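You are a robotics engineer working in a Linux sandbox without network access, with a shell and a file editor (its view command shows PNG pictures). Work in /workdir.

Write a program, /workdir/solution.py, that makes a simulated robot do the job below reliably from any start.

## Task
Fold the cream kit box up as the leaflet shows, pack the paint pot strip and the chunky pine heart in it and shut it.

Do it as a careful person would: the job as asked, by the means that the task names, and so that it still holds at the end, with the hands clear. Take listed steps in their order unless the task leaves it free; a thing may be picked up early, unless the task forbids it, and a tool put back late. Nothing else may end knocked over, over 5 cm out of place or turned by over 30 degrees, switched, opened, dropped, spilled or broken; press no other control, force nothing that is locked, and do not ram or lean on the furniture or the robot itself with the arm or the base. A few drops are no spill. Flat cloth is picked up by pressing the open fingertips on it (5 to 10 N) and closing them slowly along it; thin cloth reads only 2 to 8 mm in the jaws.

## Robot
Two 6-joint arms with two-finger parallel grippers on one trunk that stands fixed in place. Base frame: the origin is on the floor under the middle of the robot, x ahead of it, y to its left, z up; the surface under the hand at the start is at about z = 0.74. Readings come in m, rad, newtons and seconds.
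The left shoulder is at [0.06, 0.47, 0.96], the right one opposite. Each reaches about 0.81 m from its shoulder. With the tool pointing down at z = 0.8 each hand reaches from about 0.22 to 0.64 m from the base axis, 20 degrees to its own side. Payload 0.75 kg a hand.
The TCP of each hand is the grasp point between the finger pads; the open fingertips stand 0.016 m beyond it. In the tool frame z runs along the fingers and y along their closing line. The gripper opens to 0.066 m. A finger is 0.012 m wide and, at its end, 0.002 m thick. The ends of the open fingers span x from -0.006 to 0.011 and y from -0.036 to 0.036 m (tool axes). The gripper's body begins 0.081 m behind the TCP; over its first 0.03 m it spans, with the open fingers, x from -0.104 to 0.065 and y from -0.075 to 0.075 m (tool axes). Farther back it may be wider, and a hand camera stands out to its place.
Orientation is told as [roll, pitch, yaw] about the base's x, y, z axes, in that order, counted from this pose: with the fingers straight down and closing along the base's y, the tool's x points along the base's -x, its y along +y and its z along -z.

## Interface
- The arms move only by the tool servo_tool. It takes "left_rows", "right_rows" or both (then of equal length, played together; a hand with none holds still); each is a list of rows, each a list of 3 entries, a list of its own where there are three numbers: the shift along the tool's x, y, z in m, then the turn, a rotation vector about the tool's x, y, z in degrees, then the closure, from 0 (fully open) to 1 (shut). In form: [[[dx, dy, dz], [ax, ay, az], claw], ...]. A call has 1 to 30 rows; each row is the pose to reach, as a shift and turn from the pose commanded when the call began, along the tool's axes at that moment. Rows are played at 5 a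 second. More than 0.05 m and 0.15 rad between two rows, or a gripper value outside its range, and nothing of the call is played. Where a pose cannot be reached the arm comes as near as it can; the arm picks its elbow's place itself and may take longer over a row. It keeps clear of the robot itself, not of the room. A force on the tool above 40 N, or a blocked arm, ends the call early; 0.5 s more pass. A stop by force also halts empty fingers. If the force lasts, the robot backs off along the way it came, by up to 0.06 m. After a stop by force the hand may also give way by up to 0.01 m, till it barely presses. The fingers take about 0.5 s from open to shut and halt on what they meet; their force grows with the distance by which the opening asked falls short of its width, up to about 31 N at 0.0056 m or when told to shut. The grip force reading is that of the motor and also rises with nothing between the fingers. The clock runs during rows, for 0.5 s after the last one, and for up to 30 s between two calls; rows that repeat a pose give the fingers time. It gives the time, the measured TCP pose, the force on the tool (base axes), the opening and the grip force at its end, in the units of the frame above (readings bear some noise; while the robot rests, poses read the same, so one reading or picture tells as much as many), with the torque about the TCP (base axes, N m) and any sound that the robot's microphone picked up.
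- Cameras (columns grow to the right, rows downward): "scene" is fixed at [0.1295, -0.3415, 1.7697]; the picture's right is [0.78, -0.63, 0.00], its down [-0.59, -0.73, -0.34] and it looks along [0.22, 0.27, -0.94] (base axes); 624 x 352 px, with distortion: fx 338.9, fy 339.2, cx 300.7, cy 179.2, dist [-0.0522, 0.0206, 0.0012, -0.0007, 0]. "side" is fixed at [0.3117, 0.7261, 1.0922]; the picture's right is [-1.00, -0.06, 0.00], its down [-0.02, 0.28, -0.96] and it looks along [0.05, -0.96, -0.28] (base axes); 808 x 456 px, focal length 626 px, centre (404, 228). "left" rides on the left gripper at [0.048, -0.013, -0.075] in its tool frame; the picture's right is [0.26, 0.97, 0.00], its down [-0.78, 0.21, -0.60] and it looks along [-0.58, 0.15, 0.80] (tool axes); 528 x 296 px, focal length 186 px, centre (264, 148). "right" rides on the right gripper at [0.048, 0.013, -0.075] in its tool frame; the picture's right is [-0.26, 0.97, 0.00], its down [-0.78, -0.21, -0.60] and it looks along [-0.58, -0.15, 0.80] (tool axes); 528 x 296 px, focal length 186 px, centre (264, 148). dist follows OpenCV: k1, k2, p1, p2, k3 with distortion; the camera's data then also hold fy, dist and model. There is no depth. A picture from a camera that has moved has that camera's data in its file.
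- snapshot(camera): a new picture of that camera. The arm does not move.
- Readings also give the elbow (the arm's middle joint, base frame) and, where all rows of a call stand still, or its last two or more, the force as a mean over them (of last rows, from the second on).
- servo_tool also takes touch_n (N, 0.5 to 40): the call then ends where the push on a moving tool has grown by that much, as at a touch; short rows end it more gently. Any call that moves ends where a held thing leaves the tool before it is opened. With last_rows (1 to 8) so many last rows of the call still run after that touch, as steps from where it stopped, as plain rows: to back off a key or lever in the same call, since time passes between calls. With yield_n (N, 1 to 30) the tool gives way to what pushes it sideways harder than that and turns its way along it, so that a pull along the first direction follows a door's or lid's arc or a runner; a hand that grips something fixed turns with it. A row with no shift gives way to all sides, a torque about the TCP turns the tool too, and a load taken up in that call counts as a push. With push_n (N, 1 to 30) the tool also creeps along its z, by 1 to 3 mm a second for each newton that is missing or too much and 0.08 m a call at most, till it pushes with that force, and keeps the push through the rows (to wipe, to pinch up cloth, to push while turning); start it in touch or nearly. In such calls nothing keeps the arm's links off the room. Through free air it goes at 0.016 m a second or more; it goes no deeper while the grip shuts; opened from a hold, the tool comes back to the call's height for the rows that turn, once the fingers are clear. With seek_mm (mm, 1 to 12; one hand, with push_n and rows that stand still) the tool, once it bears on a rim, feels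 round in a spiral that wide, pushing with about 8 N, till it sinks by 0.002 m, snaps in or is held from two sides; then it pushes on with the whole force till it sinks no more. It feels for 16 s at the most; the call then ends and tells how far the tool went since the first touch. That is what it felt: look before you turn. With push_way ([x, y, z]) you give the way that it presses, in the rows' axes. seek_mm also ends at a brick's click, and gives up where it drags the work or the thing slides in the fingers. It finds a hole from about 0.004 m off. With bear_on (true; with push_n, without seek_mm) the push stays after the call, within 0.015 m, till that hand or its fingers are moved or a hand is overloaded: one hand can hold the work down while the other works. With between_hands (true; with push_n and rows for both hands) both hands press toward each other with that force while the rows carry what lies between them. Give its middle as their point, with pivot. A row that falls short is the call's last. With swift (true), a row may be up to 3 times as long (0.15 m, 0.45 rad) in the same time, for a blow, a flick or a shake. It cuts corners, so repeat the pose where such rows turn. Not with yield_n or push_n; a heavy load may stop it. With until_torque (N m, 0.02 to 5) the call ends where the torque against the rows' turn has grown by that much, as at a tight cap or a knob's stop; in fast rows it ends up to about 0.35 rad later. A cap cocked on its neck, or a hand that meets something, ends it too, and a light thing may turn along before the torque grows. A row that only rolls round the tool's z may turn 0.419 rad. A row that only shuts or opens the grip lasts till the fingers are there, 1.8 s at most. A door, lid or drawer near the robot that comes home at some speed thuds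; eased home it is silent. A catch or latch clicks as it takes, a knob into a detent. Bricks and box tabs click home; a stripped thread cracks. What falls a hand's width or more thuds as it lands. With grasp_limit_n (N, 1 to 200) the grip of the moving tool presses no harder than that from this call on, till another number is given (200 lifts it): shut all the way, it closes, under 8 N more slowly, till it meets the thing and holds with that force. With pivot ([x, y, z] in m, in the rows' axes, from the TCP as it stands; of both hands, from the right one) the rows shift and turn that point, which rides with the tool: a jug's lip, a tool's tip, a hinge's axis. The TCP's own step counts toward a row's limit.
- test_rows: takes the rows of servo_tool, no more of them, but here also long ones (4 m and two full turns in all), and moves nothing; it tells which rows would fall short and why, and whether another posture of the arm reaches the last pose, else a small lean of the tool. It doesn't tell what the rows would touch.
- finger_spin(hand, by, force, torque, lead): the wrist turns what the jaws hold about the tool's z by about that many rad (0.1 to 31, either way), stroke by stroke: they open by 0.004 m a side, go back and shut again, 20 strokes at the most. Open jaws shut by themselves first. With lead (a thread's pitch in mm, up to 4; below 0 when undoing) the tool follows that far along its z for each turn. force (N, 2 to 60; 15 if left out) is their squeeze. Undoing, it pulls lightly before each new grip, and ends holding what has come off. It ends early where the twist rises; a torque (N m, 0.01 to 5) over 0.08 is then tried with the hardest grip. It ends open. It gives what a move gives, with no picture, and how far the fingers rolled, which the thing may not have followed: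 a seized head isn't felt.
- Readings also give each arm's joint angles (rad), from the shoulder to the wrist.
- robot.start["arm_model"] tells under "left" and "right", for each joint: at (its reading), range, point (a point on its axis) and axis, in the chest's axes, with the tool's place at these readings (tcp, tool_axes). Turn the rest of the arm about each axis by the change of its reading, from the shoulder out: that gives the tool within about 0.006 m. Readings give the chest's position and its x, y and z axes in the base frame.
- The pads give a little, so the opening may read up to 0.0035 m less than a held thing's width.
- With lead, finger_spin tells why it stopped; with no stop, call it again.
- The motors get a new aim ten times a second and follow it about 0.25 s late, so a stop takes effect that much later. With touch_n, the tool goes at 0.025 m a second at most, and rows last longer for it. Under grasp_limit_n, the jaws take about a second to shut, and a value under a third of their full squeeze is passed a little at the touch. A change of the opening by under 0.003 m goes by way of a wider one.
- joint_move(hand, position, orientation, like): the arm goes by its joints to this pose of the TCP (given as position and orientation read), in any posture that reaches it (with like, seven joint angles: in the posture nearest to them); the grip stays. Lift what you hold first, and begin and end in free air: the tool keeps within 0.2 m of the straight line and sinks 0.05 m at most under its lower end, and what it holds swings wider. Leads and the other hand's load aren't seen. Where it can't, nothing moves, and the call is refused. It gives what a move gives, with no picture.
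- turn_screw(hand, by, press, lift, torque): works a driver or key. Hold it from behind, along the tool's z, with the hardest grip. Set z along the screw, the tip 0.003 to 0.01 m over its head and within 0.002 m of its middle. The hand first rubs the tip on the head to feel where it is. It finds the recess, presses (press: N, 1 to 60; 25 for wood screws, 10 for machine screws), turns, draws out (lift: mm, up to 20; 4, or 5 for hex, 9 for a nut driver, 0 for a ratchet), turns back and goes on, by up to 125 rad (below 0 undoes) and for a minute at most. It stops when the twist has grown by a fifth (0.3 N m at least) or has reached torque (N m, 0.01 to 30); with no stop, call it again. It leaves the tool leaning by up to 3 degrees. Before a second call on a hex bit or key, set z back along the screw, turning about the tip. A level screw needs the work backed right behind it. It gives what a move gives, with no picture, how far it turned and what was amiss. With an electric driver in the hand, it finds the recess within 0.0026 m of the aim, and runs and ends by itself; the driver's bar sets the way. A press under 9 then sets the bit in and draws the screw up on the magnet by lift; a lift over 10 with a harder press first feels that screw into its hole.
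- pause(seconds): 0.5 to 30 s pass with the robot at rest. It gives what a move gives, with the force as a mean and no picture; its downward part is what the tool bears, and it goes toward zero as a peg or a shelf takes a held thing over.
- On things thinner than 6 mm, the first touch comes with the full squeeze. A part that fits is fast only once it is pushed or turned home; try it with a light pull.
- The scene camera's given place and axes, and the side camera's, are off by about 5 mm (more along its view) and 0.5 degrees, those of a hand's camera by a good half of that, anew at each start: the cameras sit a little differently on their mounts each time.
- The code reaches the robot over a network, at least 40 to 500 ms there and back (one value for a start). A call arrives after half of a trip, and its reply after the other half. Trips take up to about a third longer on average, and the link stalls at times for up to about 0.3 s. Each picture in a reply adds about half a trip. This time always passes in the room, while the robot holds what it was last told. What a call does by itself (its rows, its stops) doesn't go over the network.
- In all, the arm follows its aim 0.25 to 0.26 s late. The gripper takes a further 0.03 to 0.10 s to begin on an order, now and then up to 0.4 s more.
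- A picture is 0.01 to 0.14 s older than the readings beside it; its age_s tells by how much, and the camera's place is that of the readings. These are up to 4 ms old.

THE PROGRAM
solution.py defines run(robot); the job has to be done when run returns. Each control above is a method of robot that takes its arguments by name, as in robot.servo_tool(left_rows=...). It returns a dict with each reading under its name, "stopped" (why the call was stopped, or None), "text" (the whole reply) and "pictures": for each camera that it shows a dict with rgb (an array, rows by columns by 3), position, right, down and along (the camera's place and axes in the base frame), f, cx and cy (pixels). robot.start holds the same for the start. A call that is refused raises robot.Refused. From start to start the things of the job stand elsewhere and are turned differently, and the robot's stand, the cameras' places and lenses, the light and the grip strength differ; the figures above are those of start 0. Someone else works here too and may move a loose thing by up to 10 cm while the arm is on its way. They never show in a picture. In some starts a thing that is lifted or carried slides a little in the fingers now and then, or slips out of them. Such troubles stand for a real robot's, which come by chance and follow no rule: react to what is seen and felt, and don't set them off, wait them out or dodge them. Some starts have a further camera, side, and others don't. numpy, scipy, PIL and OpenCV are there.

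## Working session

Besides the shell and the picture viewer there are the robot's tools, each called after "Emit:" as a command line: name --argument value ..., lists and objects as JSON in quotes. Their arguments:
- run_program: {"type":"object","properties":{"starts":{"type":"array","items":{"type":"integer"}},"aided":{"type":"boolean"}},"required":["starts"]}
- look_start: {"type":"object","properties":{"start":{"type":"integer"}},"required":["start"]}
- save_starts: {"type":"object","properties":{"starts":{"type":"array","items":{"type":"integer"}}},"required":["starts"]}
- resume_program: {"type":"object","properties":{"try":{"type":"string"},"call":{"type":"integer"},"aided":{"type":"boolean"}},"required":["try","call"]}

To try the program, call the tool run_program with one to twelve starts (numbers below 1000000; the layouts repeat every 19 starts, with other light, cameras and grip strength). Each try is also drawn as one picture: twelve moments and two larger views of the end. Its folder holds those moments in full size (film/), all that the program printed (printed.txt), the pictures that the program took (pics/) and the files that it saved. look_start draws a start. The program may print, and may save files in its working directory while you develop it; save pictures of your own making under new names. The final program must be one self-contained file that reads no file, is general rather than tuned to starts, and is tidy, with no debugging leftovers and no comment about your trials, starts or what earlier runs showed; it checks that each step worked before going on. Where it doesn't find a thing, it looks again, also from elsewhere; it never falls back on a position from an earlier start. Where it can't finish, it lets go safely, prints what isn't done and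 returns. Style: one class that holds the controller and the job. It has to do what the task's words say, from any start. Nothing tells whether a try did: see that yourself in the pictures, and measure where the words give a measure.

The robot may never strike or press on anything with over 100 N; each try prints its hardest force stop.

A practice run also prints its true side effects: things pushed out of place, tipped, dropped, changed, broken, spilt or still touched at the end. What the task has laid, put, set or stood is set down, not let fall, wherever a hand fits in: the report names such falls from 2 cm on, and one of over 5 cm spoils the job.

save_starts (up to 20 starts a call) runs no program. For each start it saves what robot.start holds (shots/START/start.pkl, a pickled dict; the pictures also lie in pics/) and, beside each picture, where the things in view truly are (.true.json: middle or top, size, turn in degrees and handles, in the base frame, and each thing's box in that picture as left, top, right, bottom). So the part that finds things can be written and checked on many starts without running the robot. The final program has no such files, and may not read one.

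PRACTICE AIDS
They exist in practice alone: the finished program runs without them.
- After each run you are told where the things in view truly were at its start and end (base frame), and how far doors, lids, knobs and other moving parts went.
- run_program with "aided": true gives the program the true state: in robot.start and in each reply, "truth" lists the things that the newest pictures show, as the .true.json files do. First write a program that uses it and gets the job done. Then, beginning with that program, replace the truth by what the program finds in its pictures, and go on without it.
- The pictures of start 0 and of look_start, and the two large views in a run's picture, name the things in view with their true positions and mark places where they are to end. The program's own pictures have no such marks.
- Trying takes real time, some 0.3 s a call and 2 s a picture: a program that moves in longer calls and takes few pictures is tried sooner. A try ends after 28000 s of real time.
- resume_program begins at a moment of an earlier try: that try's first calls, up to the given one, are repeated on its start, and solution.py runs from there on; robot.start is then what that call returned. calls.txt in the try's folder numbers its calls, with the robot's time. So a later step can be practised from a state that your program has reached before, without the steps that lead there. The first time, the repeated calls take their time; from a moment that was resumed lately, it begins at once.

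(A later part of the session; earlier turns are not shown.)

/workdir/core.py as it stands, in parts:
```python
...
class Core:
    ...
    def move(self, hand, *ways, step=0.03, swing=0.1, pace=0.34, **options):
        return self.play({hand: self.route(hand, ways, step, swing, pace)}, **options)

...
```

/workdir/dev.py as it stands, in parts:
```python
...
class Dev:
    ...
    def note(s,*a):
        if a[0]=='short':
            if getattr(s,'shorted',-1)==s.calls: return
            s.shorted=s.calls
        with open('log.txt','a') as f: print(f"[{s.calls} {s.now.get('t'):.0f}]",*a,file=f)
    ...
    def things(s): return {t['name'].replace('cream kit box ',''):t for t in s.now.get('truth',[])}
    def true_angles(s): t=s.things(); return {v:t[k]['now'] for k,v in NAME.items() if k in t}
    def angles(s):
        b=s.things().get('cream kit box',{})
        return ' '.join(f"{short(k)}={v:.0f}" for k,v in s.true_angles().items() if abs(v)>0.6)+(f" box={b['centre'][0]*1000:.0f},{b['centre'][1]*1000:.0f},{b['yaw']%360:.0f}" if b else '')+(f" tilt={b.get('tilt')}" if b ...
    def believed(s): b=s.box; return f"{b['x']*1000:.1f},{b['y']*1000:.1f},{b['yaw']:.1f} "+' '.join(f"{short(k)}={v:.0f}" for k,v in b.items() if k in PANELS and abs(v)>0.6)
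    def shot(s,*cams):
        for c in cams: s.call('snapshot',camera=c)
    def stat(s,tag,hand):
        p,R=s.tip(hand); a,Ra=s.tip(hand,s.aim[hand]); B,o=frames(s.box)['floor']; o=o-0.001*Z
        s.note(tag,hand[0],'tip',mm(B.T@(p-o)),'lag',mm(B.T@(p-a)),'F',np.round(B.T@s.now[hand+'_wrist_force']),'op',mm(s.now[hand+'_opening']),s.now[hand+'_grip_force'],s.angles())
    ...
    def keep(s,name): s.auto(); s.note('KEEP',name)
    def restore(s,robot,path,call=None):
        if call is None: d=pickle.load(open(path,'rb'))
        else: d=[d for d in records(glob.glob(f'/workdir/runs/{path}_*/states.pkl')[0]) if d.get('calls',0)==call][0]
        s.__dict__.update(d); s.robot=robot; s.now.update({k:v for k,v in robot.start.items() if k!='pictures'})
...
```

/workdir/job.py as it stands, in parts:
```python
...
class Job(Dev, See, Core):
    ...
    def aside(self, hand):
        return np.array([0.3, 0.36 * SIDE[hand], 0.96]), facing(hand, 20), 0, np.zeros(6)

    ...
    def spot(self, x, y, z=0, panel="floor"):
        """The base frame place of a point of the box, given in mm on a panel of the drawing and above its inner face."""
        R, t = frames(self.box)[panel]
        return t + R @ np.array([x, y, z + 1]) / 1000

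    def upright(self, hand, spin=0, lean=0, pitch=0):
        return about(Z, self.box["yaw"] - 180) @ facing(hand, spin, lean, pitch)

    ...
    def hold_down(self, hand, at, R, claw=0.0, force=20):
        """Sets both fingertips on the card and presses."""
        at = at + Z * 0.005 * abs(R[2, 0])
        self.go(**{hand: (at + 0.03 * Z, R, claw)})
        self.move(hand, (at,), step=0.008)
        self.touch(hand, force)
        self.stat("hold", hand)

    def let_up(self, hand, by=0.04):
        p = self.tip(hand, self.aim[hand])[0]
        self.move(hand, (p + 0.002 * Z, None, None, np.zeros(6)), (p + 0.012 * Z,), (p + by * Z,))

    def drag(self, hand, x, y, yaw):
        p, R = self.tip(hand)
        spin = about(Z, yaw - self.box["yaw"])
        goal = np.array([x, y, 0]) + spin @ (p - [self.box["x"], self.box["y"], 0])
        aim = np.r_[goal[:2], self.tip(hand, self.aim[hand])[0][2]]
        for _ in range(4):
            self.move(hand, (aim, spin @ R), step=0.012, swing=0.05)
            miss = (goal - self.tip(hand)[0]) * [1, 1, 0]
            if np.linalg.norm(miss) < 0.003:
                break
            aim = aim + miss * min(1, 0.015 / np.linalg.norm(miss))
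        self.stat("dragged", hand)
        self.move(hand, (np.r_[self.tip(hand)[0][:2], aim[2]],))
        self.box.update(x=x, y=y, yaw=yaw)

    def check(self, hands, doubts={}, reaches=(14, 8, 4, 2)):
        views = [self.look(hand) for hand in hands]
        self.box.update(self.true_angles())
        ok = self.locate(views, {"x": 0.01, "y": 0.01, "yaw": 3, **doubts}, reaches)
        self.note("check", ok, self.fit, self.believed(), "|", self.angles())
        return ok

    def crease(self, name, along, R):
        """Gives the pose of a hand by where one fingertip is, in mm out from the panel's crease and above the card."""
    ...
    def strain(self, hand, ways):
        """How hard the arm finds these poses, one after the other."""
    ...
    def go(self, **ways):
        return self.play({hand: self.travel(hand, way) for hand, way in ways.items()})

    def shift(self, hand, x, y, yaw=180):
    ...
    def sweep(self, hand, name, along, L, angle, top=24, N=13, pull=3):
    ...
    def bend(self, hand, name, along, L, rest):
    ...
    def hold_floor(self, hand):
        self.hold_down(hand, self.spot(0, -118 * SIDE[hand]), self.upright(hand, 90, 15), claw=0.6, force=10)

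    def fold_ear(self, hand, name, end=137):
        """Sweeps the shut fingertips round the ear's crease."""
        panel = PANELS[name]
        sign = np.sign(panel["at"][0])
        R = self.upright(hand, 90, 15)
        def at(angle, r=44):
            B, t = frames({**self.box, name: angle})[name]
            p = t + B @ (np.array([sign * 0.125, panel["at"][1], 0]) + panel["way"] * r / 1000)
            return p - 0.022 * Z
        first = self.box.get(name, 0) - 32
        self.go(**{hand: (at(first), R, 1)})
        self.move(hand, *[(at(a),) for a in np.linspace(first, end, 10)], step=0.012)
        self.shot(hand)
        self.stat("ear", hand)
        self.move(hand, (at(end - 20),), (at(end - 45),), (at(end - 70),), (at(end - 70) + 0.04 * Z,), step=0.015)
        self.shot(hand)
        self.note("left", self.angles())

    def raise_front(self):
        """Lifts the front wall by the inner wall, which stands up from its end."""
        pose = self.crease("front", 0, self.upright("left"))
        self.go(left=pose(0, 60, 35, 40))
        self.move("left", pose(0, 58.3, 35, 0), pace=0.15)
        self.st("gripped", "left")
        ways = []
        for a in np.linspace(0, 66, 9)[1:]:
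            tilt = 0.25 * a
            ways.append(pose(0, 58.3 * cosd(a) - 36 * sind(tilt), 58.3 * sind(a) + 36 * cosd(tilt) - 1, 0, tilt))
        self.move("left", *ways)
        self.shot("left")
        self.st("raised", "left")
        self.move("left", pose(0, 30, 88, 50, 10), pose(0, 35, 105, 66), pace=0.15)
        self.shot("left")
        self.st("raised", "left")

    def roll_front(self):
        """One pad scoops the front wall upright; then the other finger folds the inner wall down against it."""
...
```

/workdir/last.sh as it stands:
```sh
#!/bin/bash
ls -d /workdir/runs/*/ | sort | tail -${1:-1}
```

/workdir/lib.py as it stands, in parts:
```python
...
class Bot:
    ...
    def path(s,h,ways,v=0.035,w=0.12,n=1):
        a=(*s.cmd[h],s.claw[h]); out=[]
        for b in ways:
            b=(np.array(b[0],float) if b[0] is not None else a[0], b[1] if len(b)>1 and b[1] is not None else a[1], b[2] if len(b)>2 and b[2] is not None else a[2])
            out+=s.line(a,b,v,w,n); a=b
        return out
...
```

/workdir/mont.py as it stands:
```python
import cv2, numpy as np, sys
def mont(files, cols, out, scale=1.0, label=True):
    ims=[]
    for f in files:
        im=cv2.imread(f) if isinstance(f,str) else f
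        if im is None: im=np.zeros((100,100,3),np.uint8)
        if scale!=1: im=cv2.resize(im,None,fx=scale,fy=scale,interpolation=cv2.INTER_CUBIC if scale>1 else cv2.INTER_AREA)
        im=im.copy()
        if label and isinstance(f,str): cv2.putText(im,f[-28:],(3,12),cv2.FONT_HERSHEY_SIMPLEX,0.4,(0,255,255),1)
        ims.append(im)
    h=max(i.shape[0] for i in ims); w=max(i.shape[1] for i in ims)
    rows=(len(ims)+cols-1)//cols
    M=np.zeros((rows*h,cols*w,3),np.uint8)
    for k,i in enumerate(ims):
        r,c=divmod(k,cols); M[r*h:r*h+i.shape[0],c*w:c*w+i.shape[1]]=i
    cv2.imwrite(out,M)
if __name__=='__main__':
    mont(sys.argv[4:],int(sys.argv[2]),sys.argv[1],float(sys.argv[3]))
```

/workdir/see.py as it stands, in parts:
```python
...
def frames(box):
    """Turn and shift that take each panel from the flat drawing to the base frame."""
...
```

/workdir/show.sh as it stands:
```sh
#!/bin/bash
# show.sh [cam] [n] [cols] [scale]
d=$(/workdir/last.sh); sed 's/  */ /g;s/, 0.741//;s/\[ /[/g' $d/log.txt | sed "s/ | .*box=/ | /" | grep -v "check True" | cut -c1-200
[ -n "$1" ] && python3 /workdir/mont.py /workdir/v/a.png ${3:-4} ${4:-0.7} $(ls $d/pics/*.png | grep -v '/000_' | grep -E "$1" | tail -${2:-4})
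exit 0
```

```bash
cd /workdir
python3 - <<'E'
s=open('job.py').read()
s=s.replace('''        self.box.update(self.true_angles())
''','''        self.cheat()
''')
s=s.replace('''        self.move(hand, (at(end - 20),), (at(end - 45),), (at(end - 70),), (at(end - 70) + 0.04 * Z,), step=0.015)
''','''        self.move(hand, (at(end - 20),), (at(end - 45),), (at(end - 60) + 0.01 * Z,), (at(end - 60) + 0.05 * Z,), step=0.015)
''')
s=s.replace("        self.box.update(x=x, y=y, yaw=yaw)\n","        self.box.update(x=x, y=y, yaw=yaw); self.told=None\n")
open('job.py','w').write(s)
s=open('dev.py').read()
s=s.replace("    def shot(s","""    def cheat(s):
        s.box.update(s.true_angles()); b=s.things().get('cream kit box')
        if b:
            new=np.array([*b['centre'][:2],b['yaw']%360])
            if getattr(s,'told',None) is not None:
                for k,d in zip(('x','y','yaw'),new-s.told): s.box[k]+=d
            s.told=new
    def shot(s""")
open('dev.py','w').write(s)
E
cat > solution.py <<'E'
import sys; sys.path.insert(0,'/workdir')
from job import *
def run(robot):
    j=Job.__new__(Job); j.restore(robot,'046',191)
    j.home=(0.374,-0.03)
    for i in range(2): j.sweep('right','left side',55,52.8,162,N=18)
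    j.shift('right',*j.home)
    for hand,other,end in (('left','right','front'),('right','left','back')):
        j.hold_floor(other)
        for side in ('left','right'):
            j.fold_ear(hand,f'{side} {end} ear',135 if end=='front' else 150)
        j.let_up(other,0.08)
    j.go(right=j.aside('right'))
    j.home=(0.385,-0.025)
    j.bend('left','inner',0,52.1,80)
    j.hold_down("right", j.spot(0, 50), j.upright("right", 0, 15), claw=0.6, force=12)
    assert j.check(['left'])
    j.raise_front()
    j.keep('raised')
    j.roll_front()
    j.keep('tray')
E
```

```text
(no output)
```

Emit:
resume_program --try "runs/046_start10" --call 191 --aided true

```text
start 10: the program ran to its end; ended at 632 s after 151 calls; force stops 0; side effects: kit box is still touched; picture: runs/047_start10/film.png
truly, at the start (base frame, m): cream kit box middle [0.382, -0.011, 0.741], turned -172.0 degrees; paint pot strip middle [0.355, 0.302, 0.752], turned -99.0 degrees; cream kit box inside top [0.382, -0.012, 0.742], turned -172.0 degrees; chunky pine heart middle [0.459, 0.251, 0.75], turned 147.0 degrees; cream kit box right side middle [0.28, -0.025, 0.741], turned to -0.0 degrees (shut 90.0, open 0.0); cream kit box back wall middle [0.396, -0.117, 0.741], turned to -0.0 degrees (shut 90.0, open 0.0); cream kit box right back ear middle [0.295, -0.13, 0.741], turned to 0.0 degrees (shut 90.0, open 0.0); cream kit box front wall middle [0.367, 0.095, 0.741], turned to -0.0 degrees (shut 90.0, open 0.0); cream kit box inner wall middle [0.359, 0.152, 0.741], turned to -0.0 degrees (shut 90.0, open 0.0); cream kit box right front ear middle [0.266, 0.081, 0.741], turned to -0.0 degrees (shut 90.0, open 0.0); cream kit box left side middle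 [0.484, 0.003, 0.741], turned to -0.0 degrees (shut 90.0, open 0.0); cream kit box wall top middle [0.363, 0.124, 0.741], turned to -0.0 degrees (shut 90.0, open 0.0); cream kit box left back ear middle [0.498, -0.102, 0.741], turned to 0.0 degrees (shut 90.0, open 0.0); cream kit box left front ear middle [0.469, 0.109, 0.741], turned to -0.0 degrees (shut 90.0, open 0.0); cream kit box lid middle [0.41, -0.218, 0.741], turned to 0.0 degrees (shut 90.0, open 0.0); blue sock middle [0.549, 0.345, 0.744], its own corners (two of the hem, then the upper outer ends) [[0.408, 0.382, 0.745], [0.541, 0.279, 0.745], [0.701, 0.352, 0.746], [0.674, 0.402, 0.747]], the middle of its top edge [0.521, 0.35, 0.741], 100% lying open
truly, at the end (base frame, m): cream kit box middle [0.39, -0.026, 0.741], turned 178.0 degrees; paint pot strip middle [0.355, 0.302, 0.752], turned -99.0 degrees; cream kit box inside top [0.39, -0.028, 0.742], turned 178.0 degrees; chunky pine heart middle [0.459, 0.251, 0.75], turned 147.0 degrees; cream kit box back wall middle [0.387, -0.133, 0.741], turned to 0.4 degrees (shut 90.0, open 0.0); cream kit box left back ear middle [0.445, -0.112, 0.774], turned to 76.6 degrees (shut 90.0, open 0.0); cream kit box left front ear middle [0.45, 0.058, 0.774], turned to 73.1 degrees (shut 90.0, open 0.0); cream kit box left side middle [0.474, -0.029, 0.766], turned to 73.0 degrees (shut 90.0, open 0.0); cream kit box inner wall middle [0.395, 0.117, 0.768], turned to 77.4 degrees (shut 90.0, open 0.0); cream kit box right side middle [0.304, -0.023, 0.766], turned to 67.7 degrees (shut 90.0, open 0.0); cream kit box front wall middle [0.394, 0.081, 0.742], turned to 1.0 degrees (shut 90.0, open 0.0); cream kit box right front ear middle [0.308, 0.084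, 0.765], turned to -0.0 degrees (shut 90.0, open 0.0); cream kit box wall top middle [0.395, 0.11, 0.742], turned to 0.9 degrees (shut 90.0, open 0.0); cream kit box lid middle [0.383, -0.236, 0.741], turned to -0.4 degrees (shut 90.0, open 0.0); cream kit box left lid wing middle [0.476, -0.242, 0.741], turned to 0.2 degrees (shut 90.0, open 0.0); cream kit box right lid wing middle [0.29, -0.236, 0.741], turned to 0.2 degrees (shut 90.0, open 0.0)
truly, parts that move: cream kit box right side turns from 90 (shut) to 0 (open) degrees: -0 at the start, -0 to 150 on the way, 67.7 at the end; cream kit box back wall turns from 90 (shut) to 0 (open) degrees: -0 at the start, -0.2 to 13.4 on the way, 0.4 at the end; cream kit box right back ear turns from 90 (shut) to 0 (open) degrees: 0 at the start, -24.9 to 18.5 on the way, 1.3 at the end; cream kit box front wall turns from 90 (shut) to 0 (open) degrees: -0 at the start, -11.9 to 2.2 on the way, 1 at the end; cream kit box inner wall turns from 90 (shut) to 0 (open) degrees: -0 at the start, -0.1 to 141.3 on the way, 77.4 at the end; cream kit box right front ear turns from 90 (shut) to 0 (open) degrees: -0 at the start, -24.8 to 20.8 on the way, -0 at the end; cream kit box left side turns from 90 (shut) to 0 (open) degrees: -0 at the start, -0 to 144.5 on the way, 73 at the end; cream kit box wall top turns from 90 (shut) to 0 (open) degrees: -0 at the start, -1.1 to 11.3 on the way, 0.9 at the end
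```

```bash
cd /workdir; ./show.sh left 8 4 0.7| grep -vE " down in | shut in | up in " | sed 's/[RL]b=[-0-9]*//g'
```

```text
[196 362] swept 162 22 in [-46.9 4.1] out [-25.6 13.8] tilt 24.4 F [9. 16.] 23.4 5.9 Rs=85 Ls=144 Rf=-9 Lf=-11   box=379,-19,178
[198 366] left Rs=85 Ls=80 Rf=-9  box=374,-20,178
[203 375] swept 162 21 in [-44.2 4. ] out [-23.2 13.6] tilt 24.6 F [8. 15.] 23.1 5.6 Rs=85 Ls=144 Rf=-9 Lf=-12   box=369,-20,178
[205 380] left Rs=85 Ls=83 Rf=-9 Lf=-1   box=364,-20,178
[209 388] hold r tip [1.2 28.9 2.4] lag [1.2 -1.1 0. ] F [0. -0. 18.] op 64.8 0.0 Rs=85 Ls=83 Rf=-9 Lf=-1   box=364,-20,178
[212 392] dragged r tip [-6.1 40.1 2.2] lag [10. -5.9 -0.2] F [4. 1. 8.] op 65.6 0.1 Rs=85 Ls=83 Rf=-9 Lf=-1   box=370,-30,179
[215 394] shifted 377.4,-32.2,178.8 Rs=85 Ls=83 Lf=-1   Rf=-9 (76, 79, 0.19)
[219 404] hold r tip [0. 118.6 3.2] lag [0. 0.6 0. ] F [1. 1. 20.] op 26.6 0.1 Rs=85 Ls=83 Rf=-9 Lf=-1   box=372,-30,179
[222 413] ear l tip [-51.9 -49.5 29.2] lag [-0.3 -2.9 -2.2] F [5. -6. 2.] op 0.3 25.5 Rs=85 Ls=76 Lf=141   front=-1 box=372,-30,179
[224 416] left Ls=74 Rf=-9 Lf=74   box=372,-30,179
[227 423] ear l tip [31.1 -75.3 28.2] lag [-18.4 -28.7 -2.1] F [12. -32. 20.] op 0.3 25.7 Rs=124 Rf=21 Lf=73   front=-12 ridge=7 inner=2 back=3 box=395,-43,173 tilt=3
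[229 426] left Rs=86 Rf=6 Lf=73   ridge=1 inner=1 lid=1 box=395,-43,173
[234 434] hold l tip [-1.3 -121.7 2.9] lag [-1.3 -3.7 0. ] F [1. -3. 20.] op 26.3 0.0 Rs=86 Ls=74 Rf=6 Lf=73   inner=1 box=393,-41,173
[237 442] ear r tip [-60.5 39.2 29.4] lag [0.2 -0.4 -0.8] F [4. 3. 2.] op 0.1 24.6 Rs=86 Ls=82 Rf=6 Lf=73   inner=1 box=393,-41,173
[239 445] left Rs=86 Ls=73 Rf=6 Lf=73   inner=1 box=393,-41,173
[242 452] ear r tip [59.2 38.8 27.1] lag [0.7 -0.8 -2.4] F [3. 3. 2.] op 0.1 24.0 Rs=94 Ls=73 Rf=-2 Lf=73   inner=1 box=403,-38,176
[244 455] left Rs=86 Ls=73 Rf=-2 Lf=73   inner=1 box=404,-38,176
[250 469] short left [0.421 0.115 0.758] 0.0105 [53. 69. 33. -23. 105. 50.]
[252 476] short left [0.425 0.1 0.799] 0.1245 [55. 69. 3. -32. 128. 37.]
[254 481] left Rs=86 Ls=73 Rf=-2 Lf=73  ridge=-1 inner=5 box=403,-40,177
[255 484] short left [0.41 -0.005 0.881] 0.0084 [54. 69. 3. -2. 110. 50.]
[257 490] short left [0.387 0.025 0.884] 0.0115 [54. 69. 3. -2. 121. 50.]
[258 491] hold l tip [42.1 -76.5 132.6] lag [4.2 -1.8 -19.8] F [3. -3. -1.] op 65.9 0.1 Rs=86 Ls=73 Rf=-2 Lf=73   ridge=-1 inner=5 box=403,-40,177
[258 491] short left [0.373 0.035 0.892] 0.0252 [54. 69. 3. -2. 128. 51.]
[259 493] short left [0.346 0.045 0.897] 0.0116 [55. 69. 3. 1. 128. 58.]
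[260 495] short left [0.347 0.046 0.897] 0.0117 [55. 69. 3. 1. 128. 59.]
[261 496] short left [0.346 0.046 0.898] 0.0126 [55. 69. 3. 3. 128. 62.]
[262 498] dragged l tip [81. -76.5 141.4] lag [3.1 -3.1 -19.1] F [1. -1. -1.] op 65.9 0.1 Rs=86 Ls=73 Rf=-2 Lf=73   ridge=-1 inner=5 box=403,-40,177
[262 498] short left [0.341 0.035 0.892] 0.0103 [54. 69. 3. 7. 128. 69.]
[263 499] short left [0.341 0.03 0.936] 0.0108 [54. 64. 8. 7. 128. 69.]
[265 501] shifted 409.3,-46.1,176.6 Rs=86 Ls=73 Lf=73   ridge=-1 inner=5 Rf=-2 (161, 201, 0.26)
[266 504] short left [0.411 -0.017 0.749] 0.0038 [54. 69. 29. -2. 83. 51.]
[268 508] short left [0.412 -0.018 0.744] 0.0046 [54. 69. 30. -2. 82. 51.]
[269 509] hold l tip [-1.1 -31.2 4.1] lag [1.3 -4.1 -4.3] F [-2. 3. 16.] op 65.9 0.0 Rs=86 Ls=73 Rf=-2 Lf=73   ridge=-1 inner=5 box=403,-40,177
[272 512] dragged l tip [24.7 -50.5 1.4] lag [-1.6 -7.8 -7. ] F [5. -9. 10.] op 66.0 0.0 Rs=85 Ls=73 Rf=-2 Lf=73   ridge=-1 inner=5 box=383,-21,180
[275 515] shifted 387.2,-22.5,180.0 Rs=85 Ls=73 Lf=73   ridge=-1 inner=5 Rf=-2 (79, 93, 0.18)
[283 531] left Rs=85 Ls=73 Rf=-2 Lf=73  ridge=2 inner=16 box=382,-20,180
[291 547] left Rs=85 Ls=73 Rf=-2 Lf=73  ridge=2 inner=25 box=382,-20,180
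[297 558] short left [0.391 0.119 0.752] 0.0053 [56. 69. 37. -23. 108. 56.]
[299 563] left Rs=85 Ls=73 Rf=-2 Lf=73  ridge=2 inner=49 box=385,-23,180
[304 572] swept 145 24 in [-35.6 0.3] out [-14.7 9.8] tilt 24.4 F [11. 22.] 23.0 0.0 Rs=85 Ls=73 Rf=-2 Lf=74   ridge=11 inner=133 box=385,-26,180
[306 577] left Rs=85 Ls=73 Rf=-2 Lf=74   ridge=2 inner=70 box=385,-26,180
[311 585] swept 145 31 in [-46.2 0.1] out [-19.2 12.3] tilt 24.3 F [10. 21.] 29.6 0.0 Rs=85 Ls=73 Rf=-2 Lf=77   ridge=10 inner=141 box=384,-25,180
[313 590] left Rs=85 Ls=73 Rf=-2 Lf=74   ridge=2 inner=77 box=385,-26,180
[317 597] hold r tip [2.7 49.4 5.4] lag [2.7 -0.7 0. ] F [2. 3. 24.] op 25.5 0.0 Rs=85 Ls=73 Rf=-2 Lf=74   ridge=2 inner=76 box=385,-26,180
[320 602] gripped in [58.1 32.8] out [59.6 32.8] tilt 0.1 F [3. 1.] 1.5 32.7 Rs=85 Ls=73 Rf=-2 Lf=74   front=1 ridge=4 inner=86 box=385,-26,180
[322 604] raised in [32.2 78.8] out [34.9 79.7] tilt 18.9 F [21. 1.] 2.9 33.0 Rs=48 Ls=73 Lf=74   front=2 ridge=8 inner=96 back=13 box=390,-28,178 tilt=13
[324 607] raised in [2.9 101.7] out [69.1 102. ] tilt 0.3 F [-5. -1.] 66.2 0.1 Rs=68 Ls=73 Lf=73   front=1 ridge=1 inner=77 box=390,-26,178
[324 607] KEEP raised
[327 614] upright in [-46.3 92.5] out [0.6 45.9] tilt -44.8 F [2. 1.] 66.2 0.0 Rs=68 Ls=73 Lf=73   front=1 ridge=1 inner=77 box=390,-26,178
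[329 616] clamp in [-31.1 72.1] out [1.5 43.7] tilt -41.2 F [2. 1.] 43.2 0.0 Rs=68 Ls=73 Lf=73   front=1 ridge=1 inner=77 box=390,-26,178
[331 618] clamp in [-34.8 57.3] out [1.4 33.7] tilt -33.2 F [3. 1.] 43.2 0.1 Rs=68 Ls=73 Lf=73   front=1 ridge=1 inner=77 box=390,-26,178
[333 621] clamp in [-33.8 44.9] out [1.3 25.9] tilt -28.4 F [1. 2.] 40.0 0.0 Rs=68 Ls=73 Lf=73   front=1 ridge=1 inner=77 box=390,-26,178
[335 623] clamp in [-28.6 32.9] out [0. 24.2] tilt -17.0 F [4. 1.] 30.0 0.0 Rs=68 Ls=73 Lf=73   front=1 ridge=1 inner=77 box=390,-26,178
[337 625] clamp in [-16.3 26.6] out [1.2 24.7] tilt -6.2 F [3. 0.] 17.6 0.0 Rs=68 Ls=73 Lf=73   front=1 ridge=1 inner=77 box=390,-26,178
[339 628] clamp in [-4.8 27.2] out [3.4 28.2] tilt 7.2 F [11. 4.] 8.2 0.0 Rs=68 Ls=73 Lf=73   front=1 ridge=1 inner=77 box=390,-26,178
[342 631] free in [-23. 86.6] out [10.8 86.8] tilt 0.4 F [-1. -3.] 33.8 0.1 Rs=68 Ls=73 Lf=73   front=1 ridge=1 inner=77 box=390,-26,178
[342 631] KEEP tray
```

```bash
cd /workdir
python3 - <<'E'
s=open('job.py').read()
a=s.index("    def fold_ear(self"); b=s.index("    def raise_front")
s=s[:a]+'''    def fold_ear(self, hand, name, rest):
        """Takes the ear by its top edge and turns it about its crease."""
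        panel, side = PANELS[name], PANELS[name]["parent"]

        def pose(angle, flip, up=0, gap=0):
            B, t = frames({**self.box, side: 85, name: angle})[name]
            top = B @ PANELS[side]["way"]
            at = t + B @ (PANELS[side]["at"] + PANELS[side]["way"] * (0.039 + up / 1000) + panel["way"] * 0.11)
            return at + 0.003 * np.cross(flip * B[:, 2], -top), np.array([np.cross(flip * B[:, 2], -top), flip * B[:, 2], -top]).T, 1 - gap / 66

        first, end = self.box.get(name, 0), 14 + rest / 0.6
        turns = np.linspace(first, end, 12)
        flip = min((1, -1), key=lambda flip: self.strain(hand, [pose(a, flip) for a in turns]) + max(-pose(a, flip)[1][0, 0] for a in turns))
        self.go(**{hand: pose(first, flip, 45, 40)})
        assert self.check([hand])
        self.move(hand, pose(first, flip, 0, 40), step=0.02)
        self.move(hand, pose(first, flip), pace=0.15)
        self.stat("grip", hand)
        self.move(hand, *[pose(a, flip) for a in turns[1:]], swing=0.13)
        self.shot(hand)
        self.stat("ear", hand)
        self.move(hand, *[pose(a, flip) for a in np.linspace(end, rest, 6)[1:]], swing=0.13)
        self.move(hand, pose(rest, flip, 0, 30), pose(rest, flip, 60, 66), pace=0.15)
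        assert self.check([hand])
        self.note("left", self.angles())
        assert self.box[name] > rest - 15

'''+s[b:]
open('job.py','w').write(s)
E
cat > solution.py <<'E'
import sys; sys.path.insert(0,'/workdir')
from job import *
def run(robot):
    j=Job.__new__(Job); j.restore(robot,'047',205)
    j.home=(0.35,0.0)
    j.shift('right',*j.home)
    for hand,other,end in (('right','left','back'),('left','right','front')):
        for side in ('left','right'):
            j.fold_ear(hand,f'{side} {end} ear',75 if end=='front' else 85)
        j.go(**{hand:j.aside(hand)})
    j.keep('ears')
E
```

```text
(no output)
```

Emit:
resume_program --try "runs/047_start10" --call 205 --aided true

```text
start 10: the program crashed; ended at 440 s after 30 calls; force stops 0; side effects: none; picture: runs/048_start10/film.png
truly, at the start (base frame, m): cream kit box middle [0.382, -0.011, 0.741], turned -172.0 degrees; paint pot strip middle [0.355, 0.302, 0.752], turned -99.0 degrees; cream kit box inside top [0.382, -0.012, 0.742], turned -172.0 degrees; chunky pine heart middle [0.459, 0.251, 0.75], turned 147.0 degrees; cream kit box right side middle [0.28, -0.025, 0.741], turned to -0.0 degrees (shut 90.0, open 0.0); cream kit box back wall middle [0.396, -0.117, 0.741], turned to -0.0 degrees (shut 90.0, open 0.0); cream kit box right back ear middle [0.295, -0.13, 0.741], turned to 0.0 degrees (shut 90.0, open 0.0); cream kit box front wall middle [0.367, 0.095, 0.741], turned to -0.0 degrees (shut 90.0, open 0.0); cream kit box inner wall middle [0.359, 0.152, 0.741], turned to -0.0 degrees (shut 90.0, open 0.0); cream kit box right front ear middle [0.266, 0.081, 0.741], turned to -0.0 degrees (shut 90.0, open 0.0); cream kit box left side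 middle [0.484, 0.003, 0.741], turned to -0.0 degrees (shut 90.0, open 0.0); cream kit box wall top middle [0.363, 0.124, 0.741], turned to -0.0 degrees (shut 90.0, open 0.0); cream kit box left back ear middle [0.498, -0.102, 0.741], turned to 0.0 degrees (shut 90.0, open 0.0); cream kit box left front ear middle [0.469, 0.109, 0.741], turned to -0.0 degrees (shut 90.0, open 0.0); cream kit box lid middle [0.41, -0.218, 0.741], turned to 0.0 degrees (shut 90.0, open 0.0); blue sock middle [0.549, 0.345, 0.744], its own corners (two of the hem, then the upper outer ends) [[0.408, 0.382, 0.745], [0.541, 0.279, 0.745], [0.701, 0.352, 0.746], [0.674, 0.402, 0.747]], the middle of its top edge [0.521, 0.35, 0.741], 100% lying open
truly, at the end (base frame, m): cream kit box middle [0.326, 0.045, 0.741], turned -170.0 degrees; paint pot strip middle [0.355, 0.302, 0.752], turned -99.0 degrees; cream kit box inside top [0.326, 0.044, 0.742], turned -170.0 degrees; chunky pine heart middle [0.459, 0.251, 0.75], turned 147.0 degrees; cream kit box right back ear middle [0.29, -0.053, 0.769], turned to 63.5 degrees (shut 90.0, open 0.0); cream kit box right side middle [0.249, 0.031, 0.768], turned to 85.2 degrees (shut 90.0, open 0.0); cream kit box back wall middle [0.345, -0.06, 0.741], turned to -0.0 degrees (shut 90.0, open 0.0); cream kit box left back ear middle [0.392, -0.029, 0.771], turned to 75.8 degrees (shut 90.0, open 0.0); cream kit box right lid wing middle [0.272, -0.181, 0.741], turned to 0.2 degrees (shut 90.0, open 0.0); cream kit box lid middle [0.362, -0.161, 0.741], turned to -0.0 degrees (shut 90.0, open 0.0); cream kit box left side middle [0.404, 0.059, 0.767], turned to 82.9 degrees (shut 90.0, open 0.0); cream kit box right front ear middle [0.226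, 0.136, 0.767], turned to -9.4 degrees (shut 90.0, open 0.0); cream kit box left lid wing middle [0.454, -0.149, 0.741], turned to 0.2 degrees (shut 90.0, open 0.0); cream kit box front wall middle [0.307, 0.15, 0.742], turned to 0.9 degrees (shut 90.0, open 0.0); cream kit box lid flap middle [0.379, -0.258, 0.741], turned to 0.0 degrees (shut 90.0, open 0.0); cream kit box left front ear middle [0.386, 0.164, 0.767], turned to -0.7 degrees (shut 90.0, open 0.0)
truly, parts that move: cream kit box right side turns from 90 (shut) to 0 (open) degrees: -0 at the start, -0 to 86.6 on the way, 85.2 at the end; cream kit box back wall turns from 90 (shut) to 0 (open) degrees: -0 at the start, -2.1 to 0.3 on the way, -0 at the end; cream kit box right back ear turns from 90 (shut) to 0 (open) degrees: 0 at the start, -9.8 to 133.1 on the way, 63.5 at the end; cream kit box front wall turns from 90 (shut) to 0 (open) degrees: -0 at the start, -0 to 1.7 on the way, 0.9 at the end; cream kit box inner wall turns from 90 (shut) to 0 (open) degrees: -0 at the start, -0.1 to -0 on the way, -0 at the end; cream kit box right front ear turns from 90 (shut) to 0 (open) degrees: -0 at the start, -9.4 to -0 on the way, -9.4 at the end; cream kit box left side turns from 90 (shut) to 0 (open) degrees: -0 at the start, -0 to 144.5 on the way, 82.9 at the end; cream kit box wall top turns from 90 (shut) to 0 (open) degrees: -0 at the start, -0.1 to -0 on the way, 0 at the end
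Traceback (most recent call last):
  File "solution.py", line 9, in run
    j.fold_ear(hand,f'{side} {end} ear',75 if end=='front' else 85)
    ~~~~~~~~~~^^^^^^^^^^^^^^^^^^^^^^^^^^^^^^^^^^^^^^^^^^^^^^^^^^^^^
  File "/workdir/job.py", line 274, in fold_ear
    assert self.box[name] > rest - 15
           ^^^^^^^^^^^^^^^^^^^^^^^^^^
AssertionError
```

```bash
cd /workdir; ./show.sh 'left|right' 8 4 0.7| grep -vE " down in | shut in | up in "
```

```text
[209 388] hold r tip [1.3 29.6 2.4] lag [1.3 -0.4 -0. ] F [2. 3. 18.] op 65.0 0.2 Rs=85 Ls=83 Rf=-9 Lf=-1 Rb=-10 Lb=-1 box=364,-20,178
[213 393] dragged r tip [26.9 6. 2.8] lag [-15.4 6.3 0.4] F [-6. -5. 7.] op 65.7 0.0 Rs=85 Ls=82 Rf=-9 Lf=-1 Rb=-10 Lb=-1 box=341,5,178
[216 396] shifted 347.1,2.8,178.2 Rs=85 Ls=82 Lf=-1 Rb=-10 Lb=-1 Rf=-9 (72, 74, 0.14)
[220 405] grip r tip [-79. 114.4 37. ] lag [1.1 1.4 -2.9] F [2. 2. 3.] op 1.4 32.7 Rs=85 Ls=85 Lf=-1 Rb=-10 Lb=-1 box=340,5,178
[222 410] ear r tip [-64.4 45.5 41.2] lag [0.7 -0.1 0. ] F [6. 4. 1.] op 1.4 33.6 Rs=85 Ls=86 Rf=-9 Lf=-1 Rb=-10 Lb=146 front=1 back=-1 box=356,15,169 tilt=1
[225 416] left Rs=85 Ls=83 Rf=-9 Lf=-1 Rb=-10 Lb=76 front=1 box=357,16,169
[229 425] grip r tip [85.5 113.5 34.2] lag [0.1 1. -5.2] F [0. -1. 3.] op 1.3 32.7 Rs=85 Ls=83 Rf=-9 Rb=-10 Lb=76 front=1 box=357,16,169
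[232 433] ear r tip [63.7 44.4 40.4] lag [-1.4 -1.1 -0.7] F [1. 3. 3.] op 1.4 32.3 Rs=87 Ls=83 Rf=-9 Lf=-1 Rb=133 Lb=76 front=2 back=-2 lid=-1 box=326,45,191 tilt=2
[235 440] left Rs=85 Ls=83 Rf=-9 Lf=-1 Rb=64 Lb=76 front=1 box=326,45,190
```

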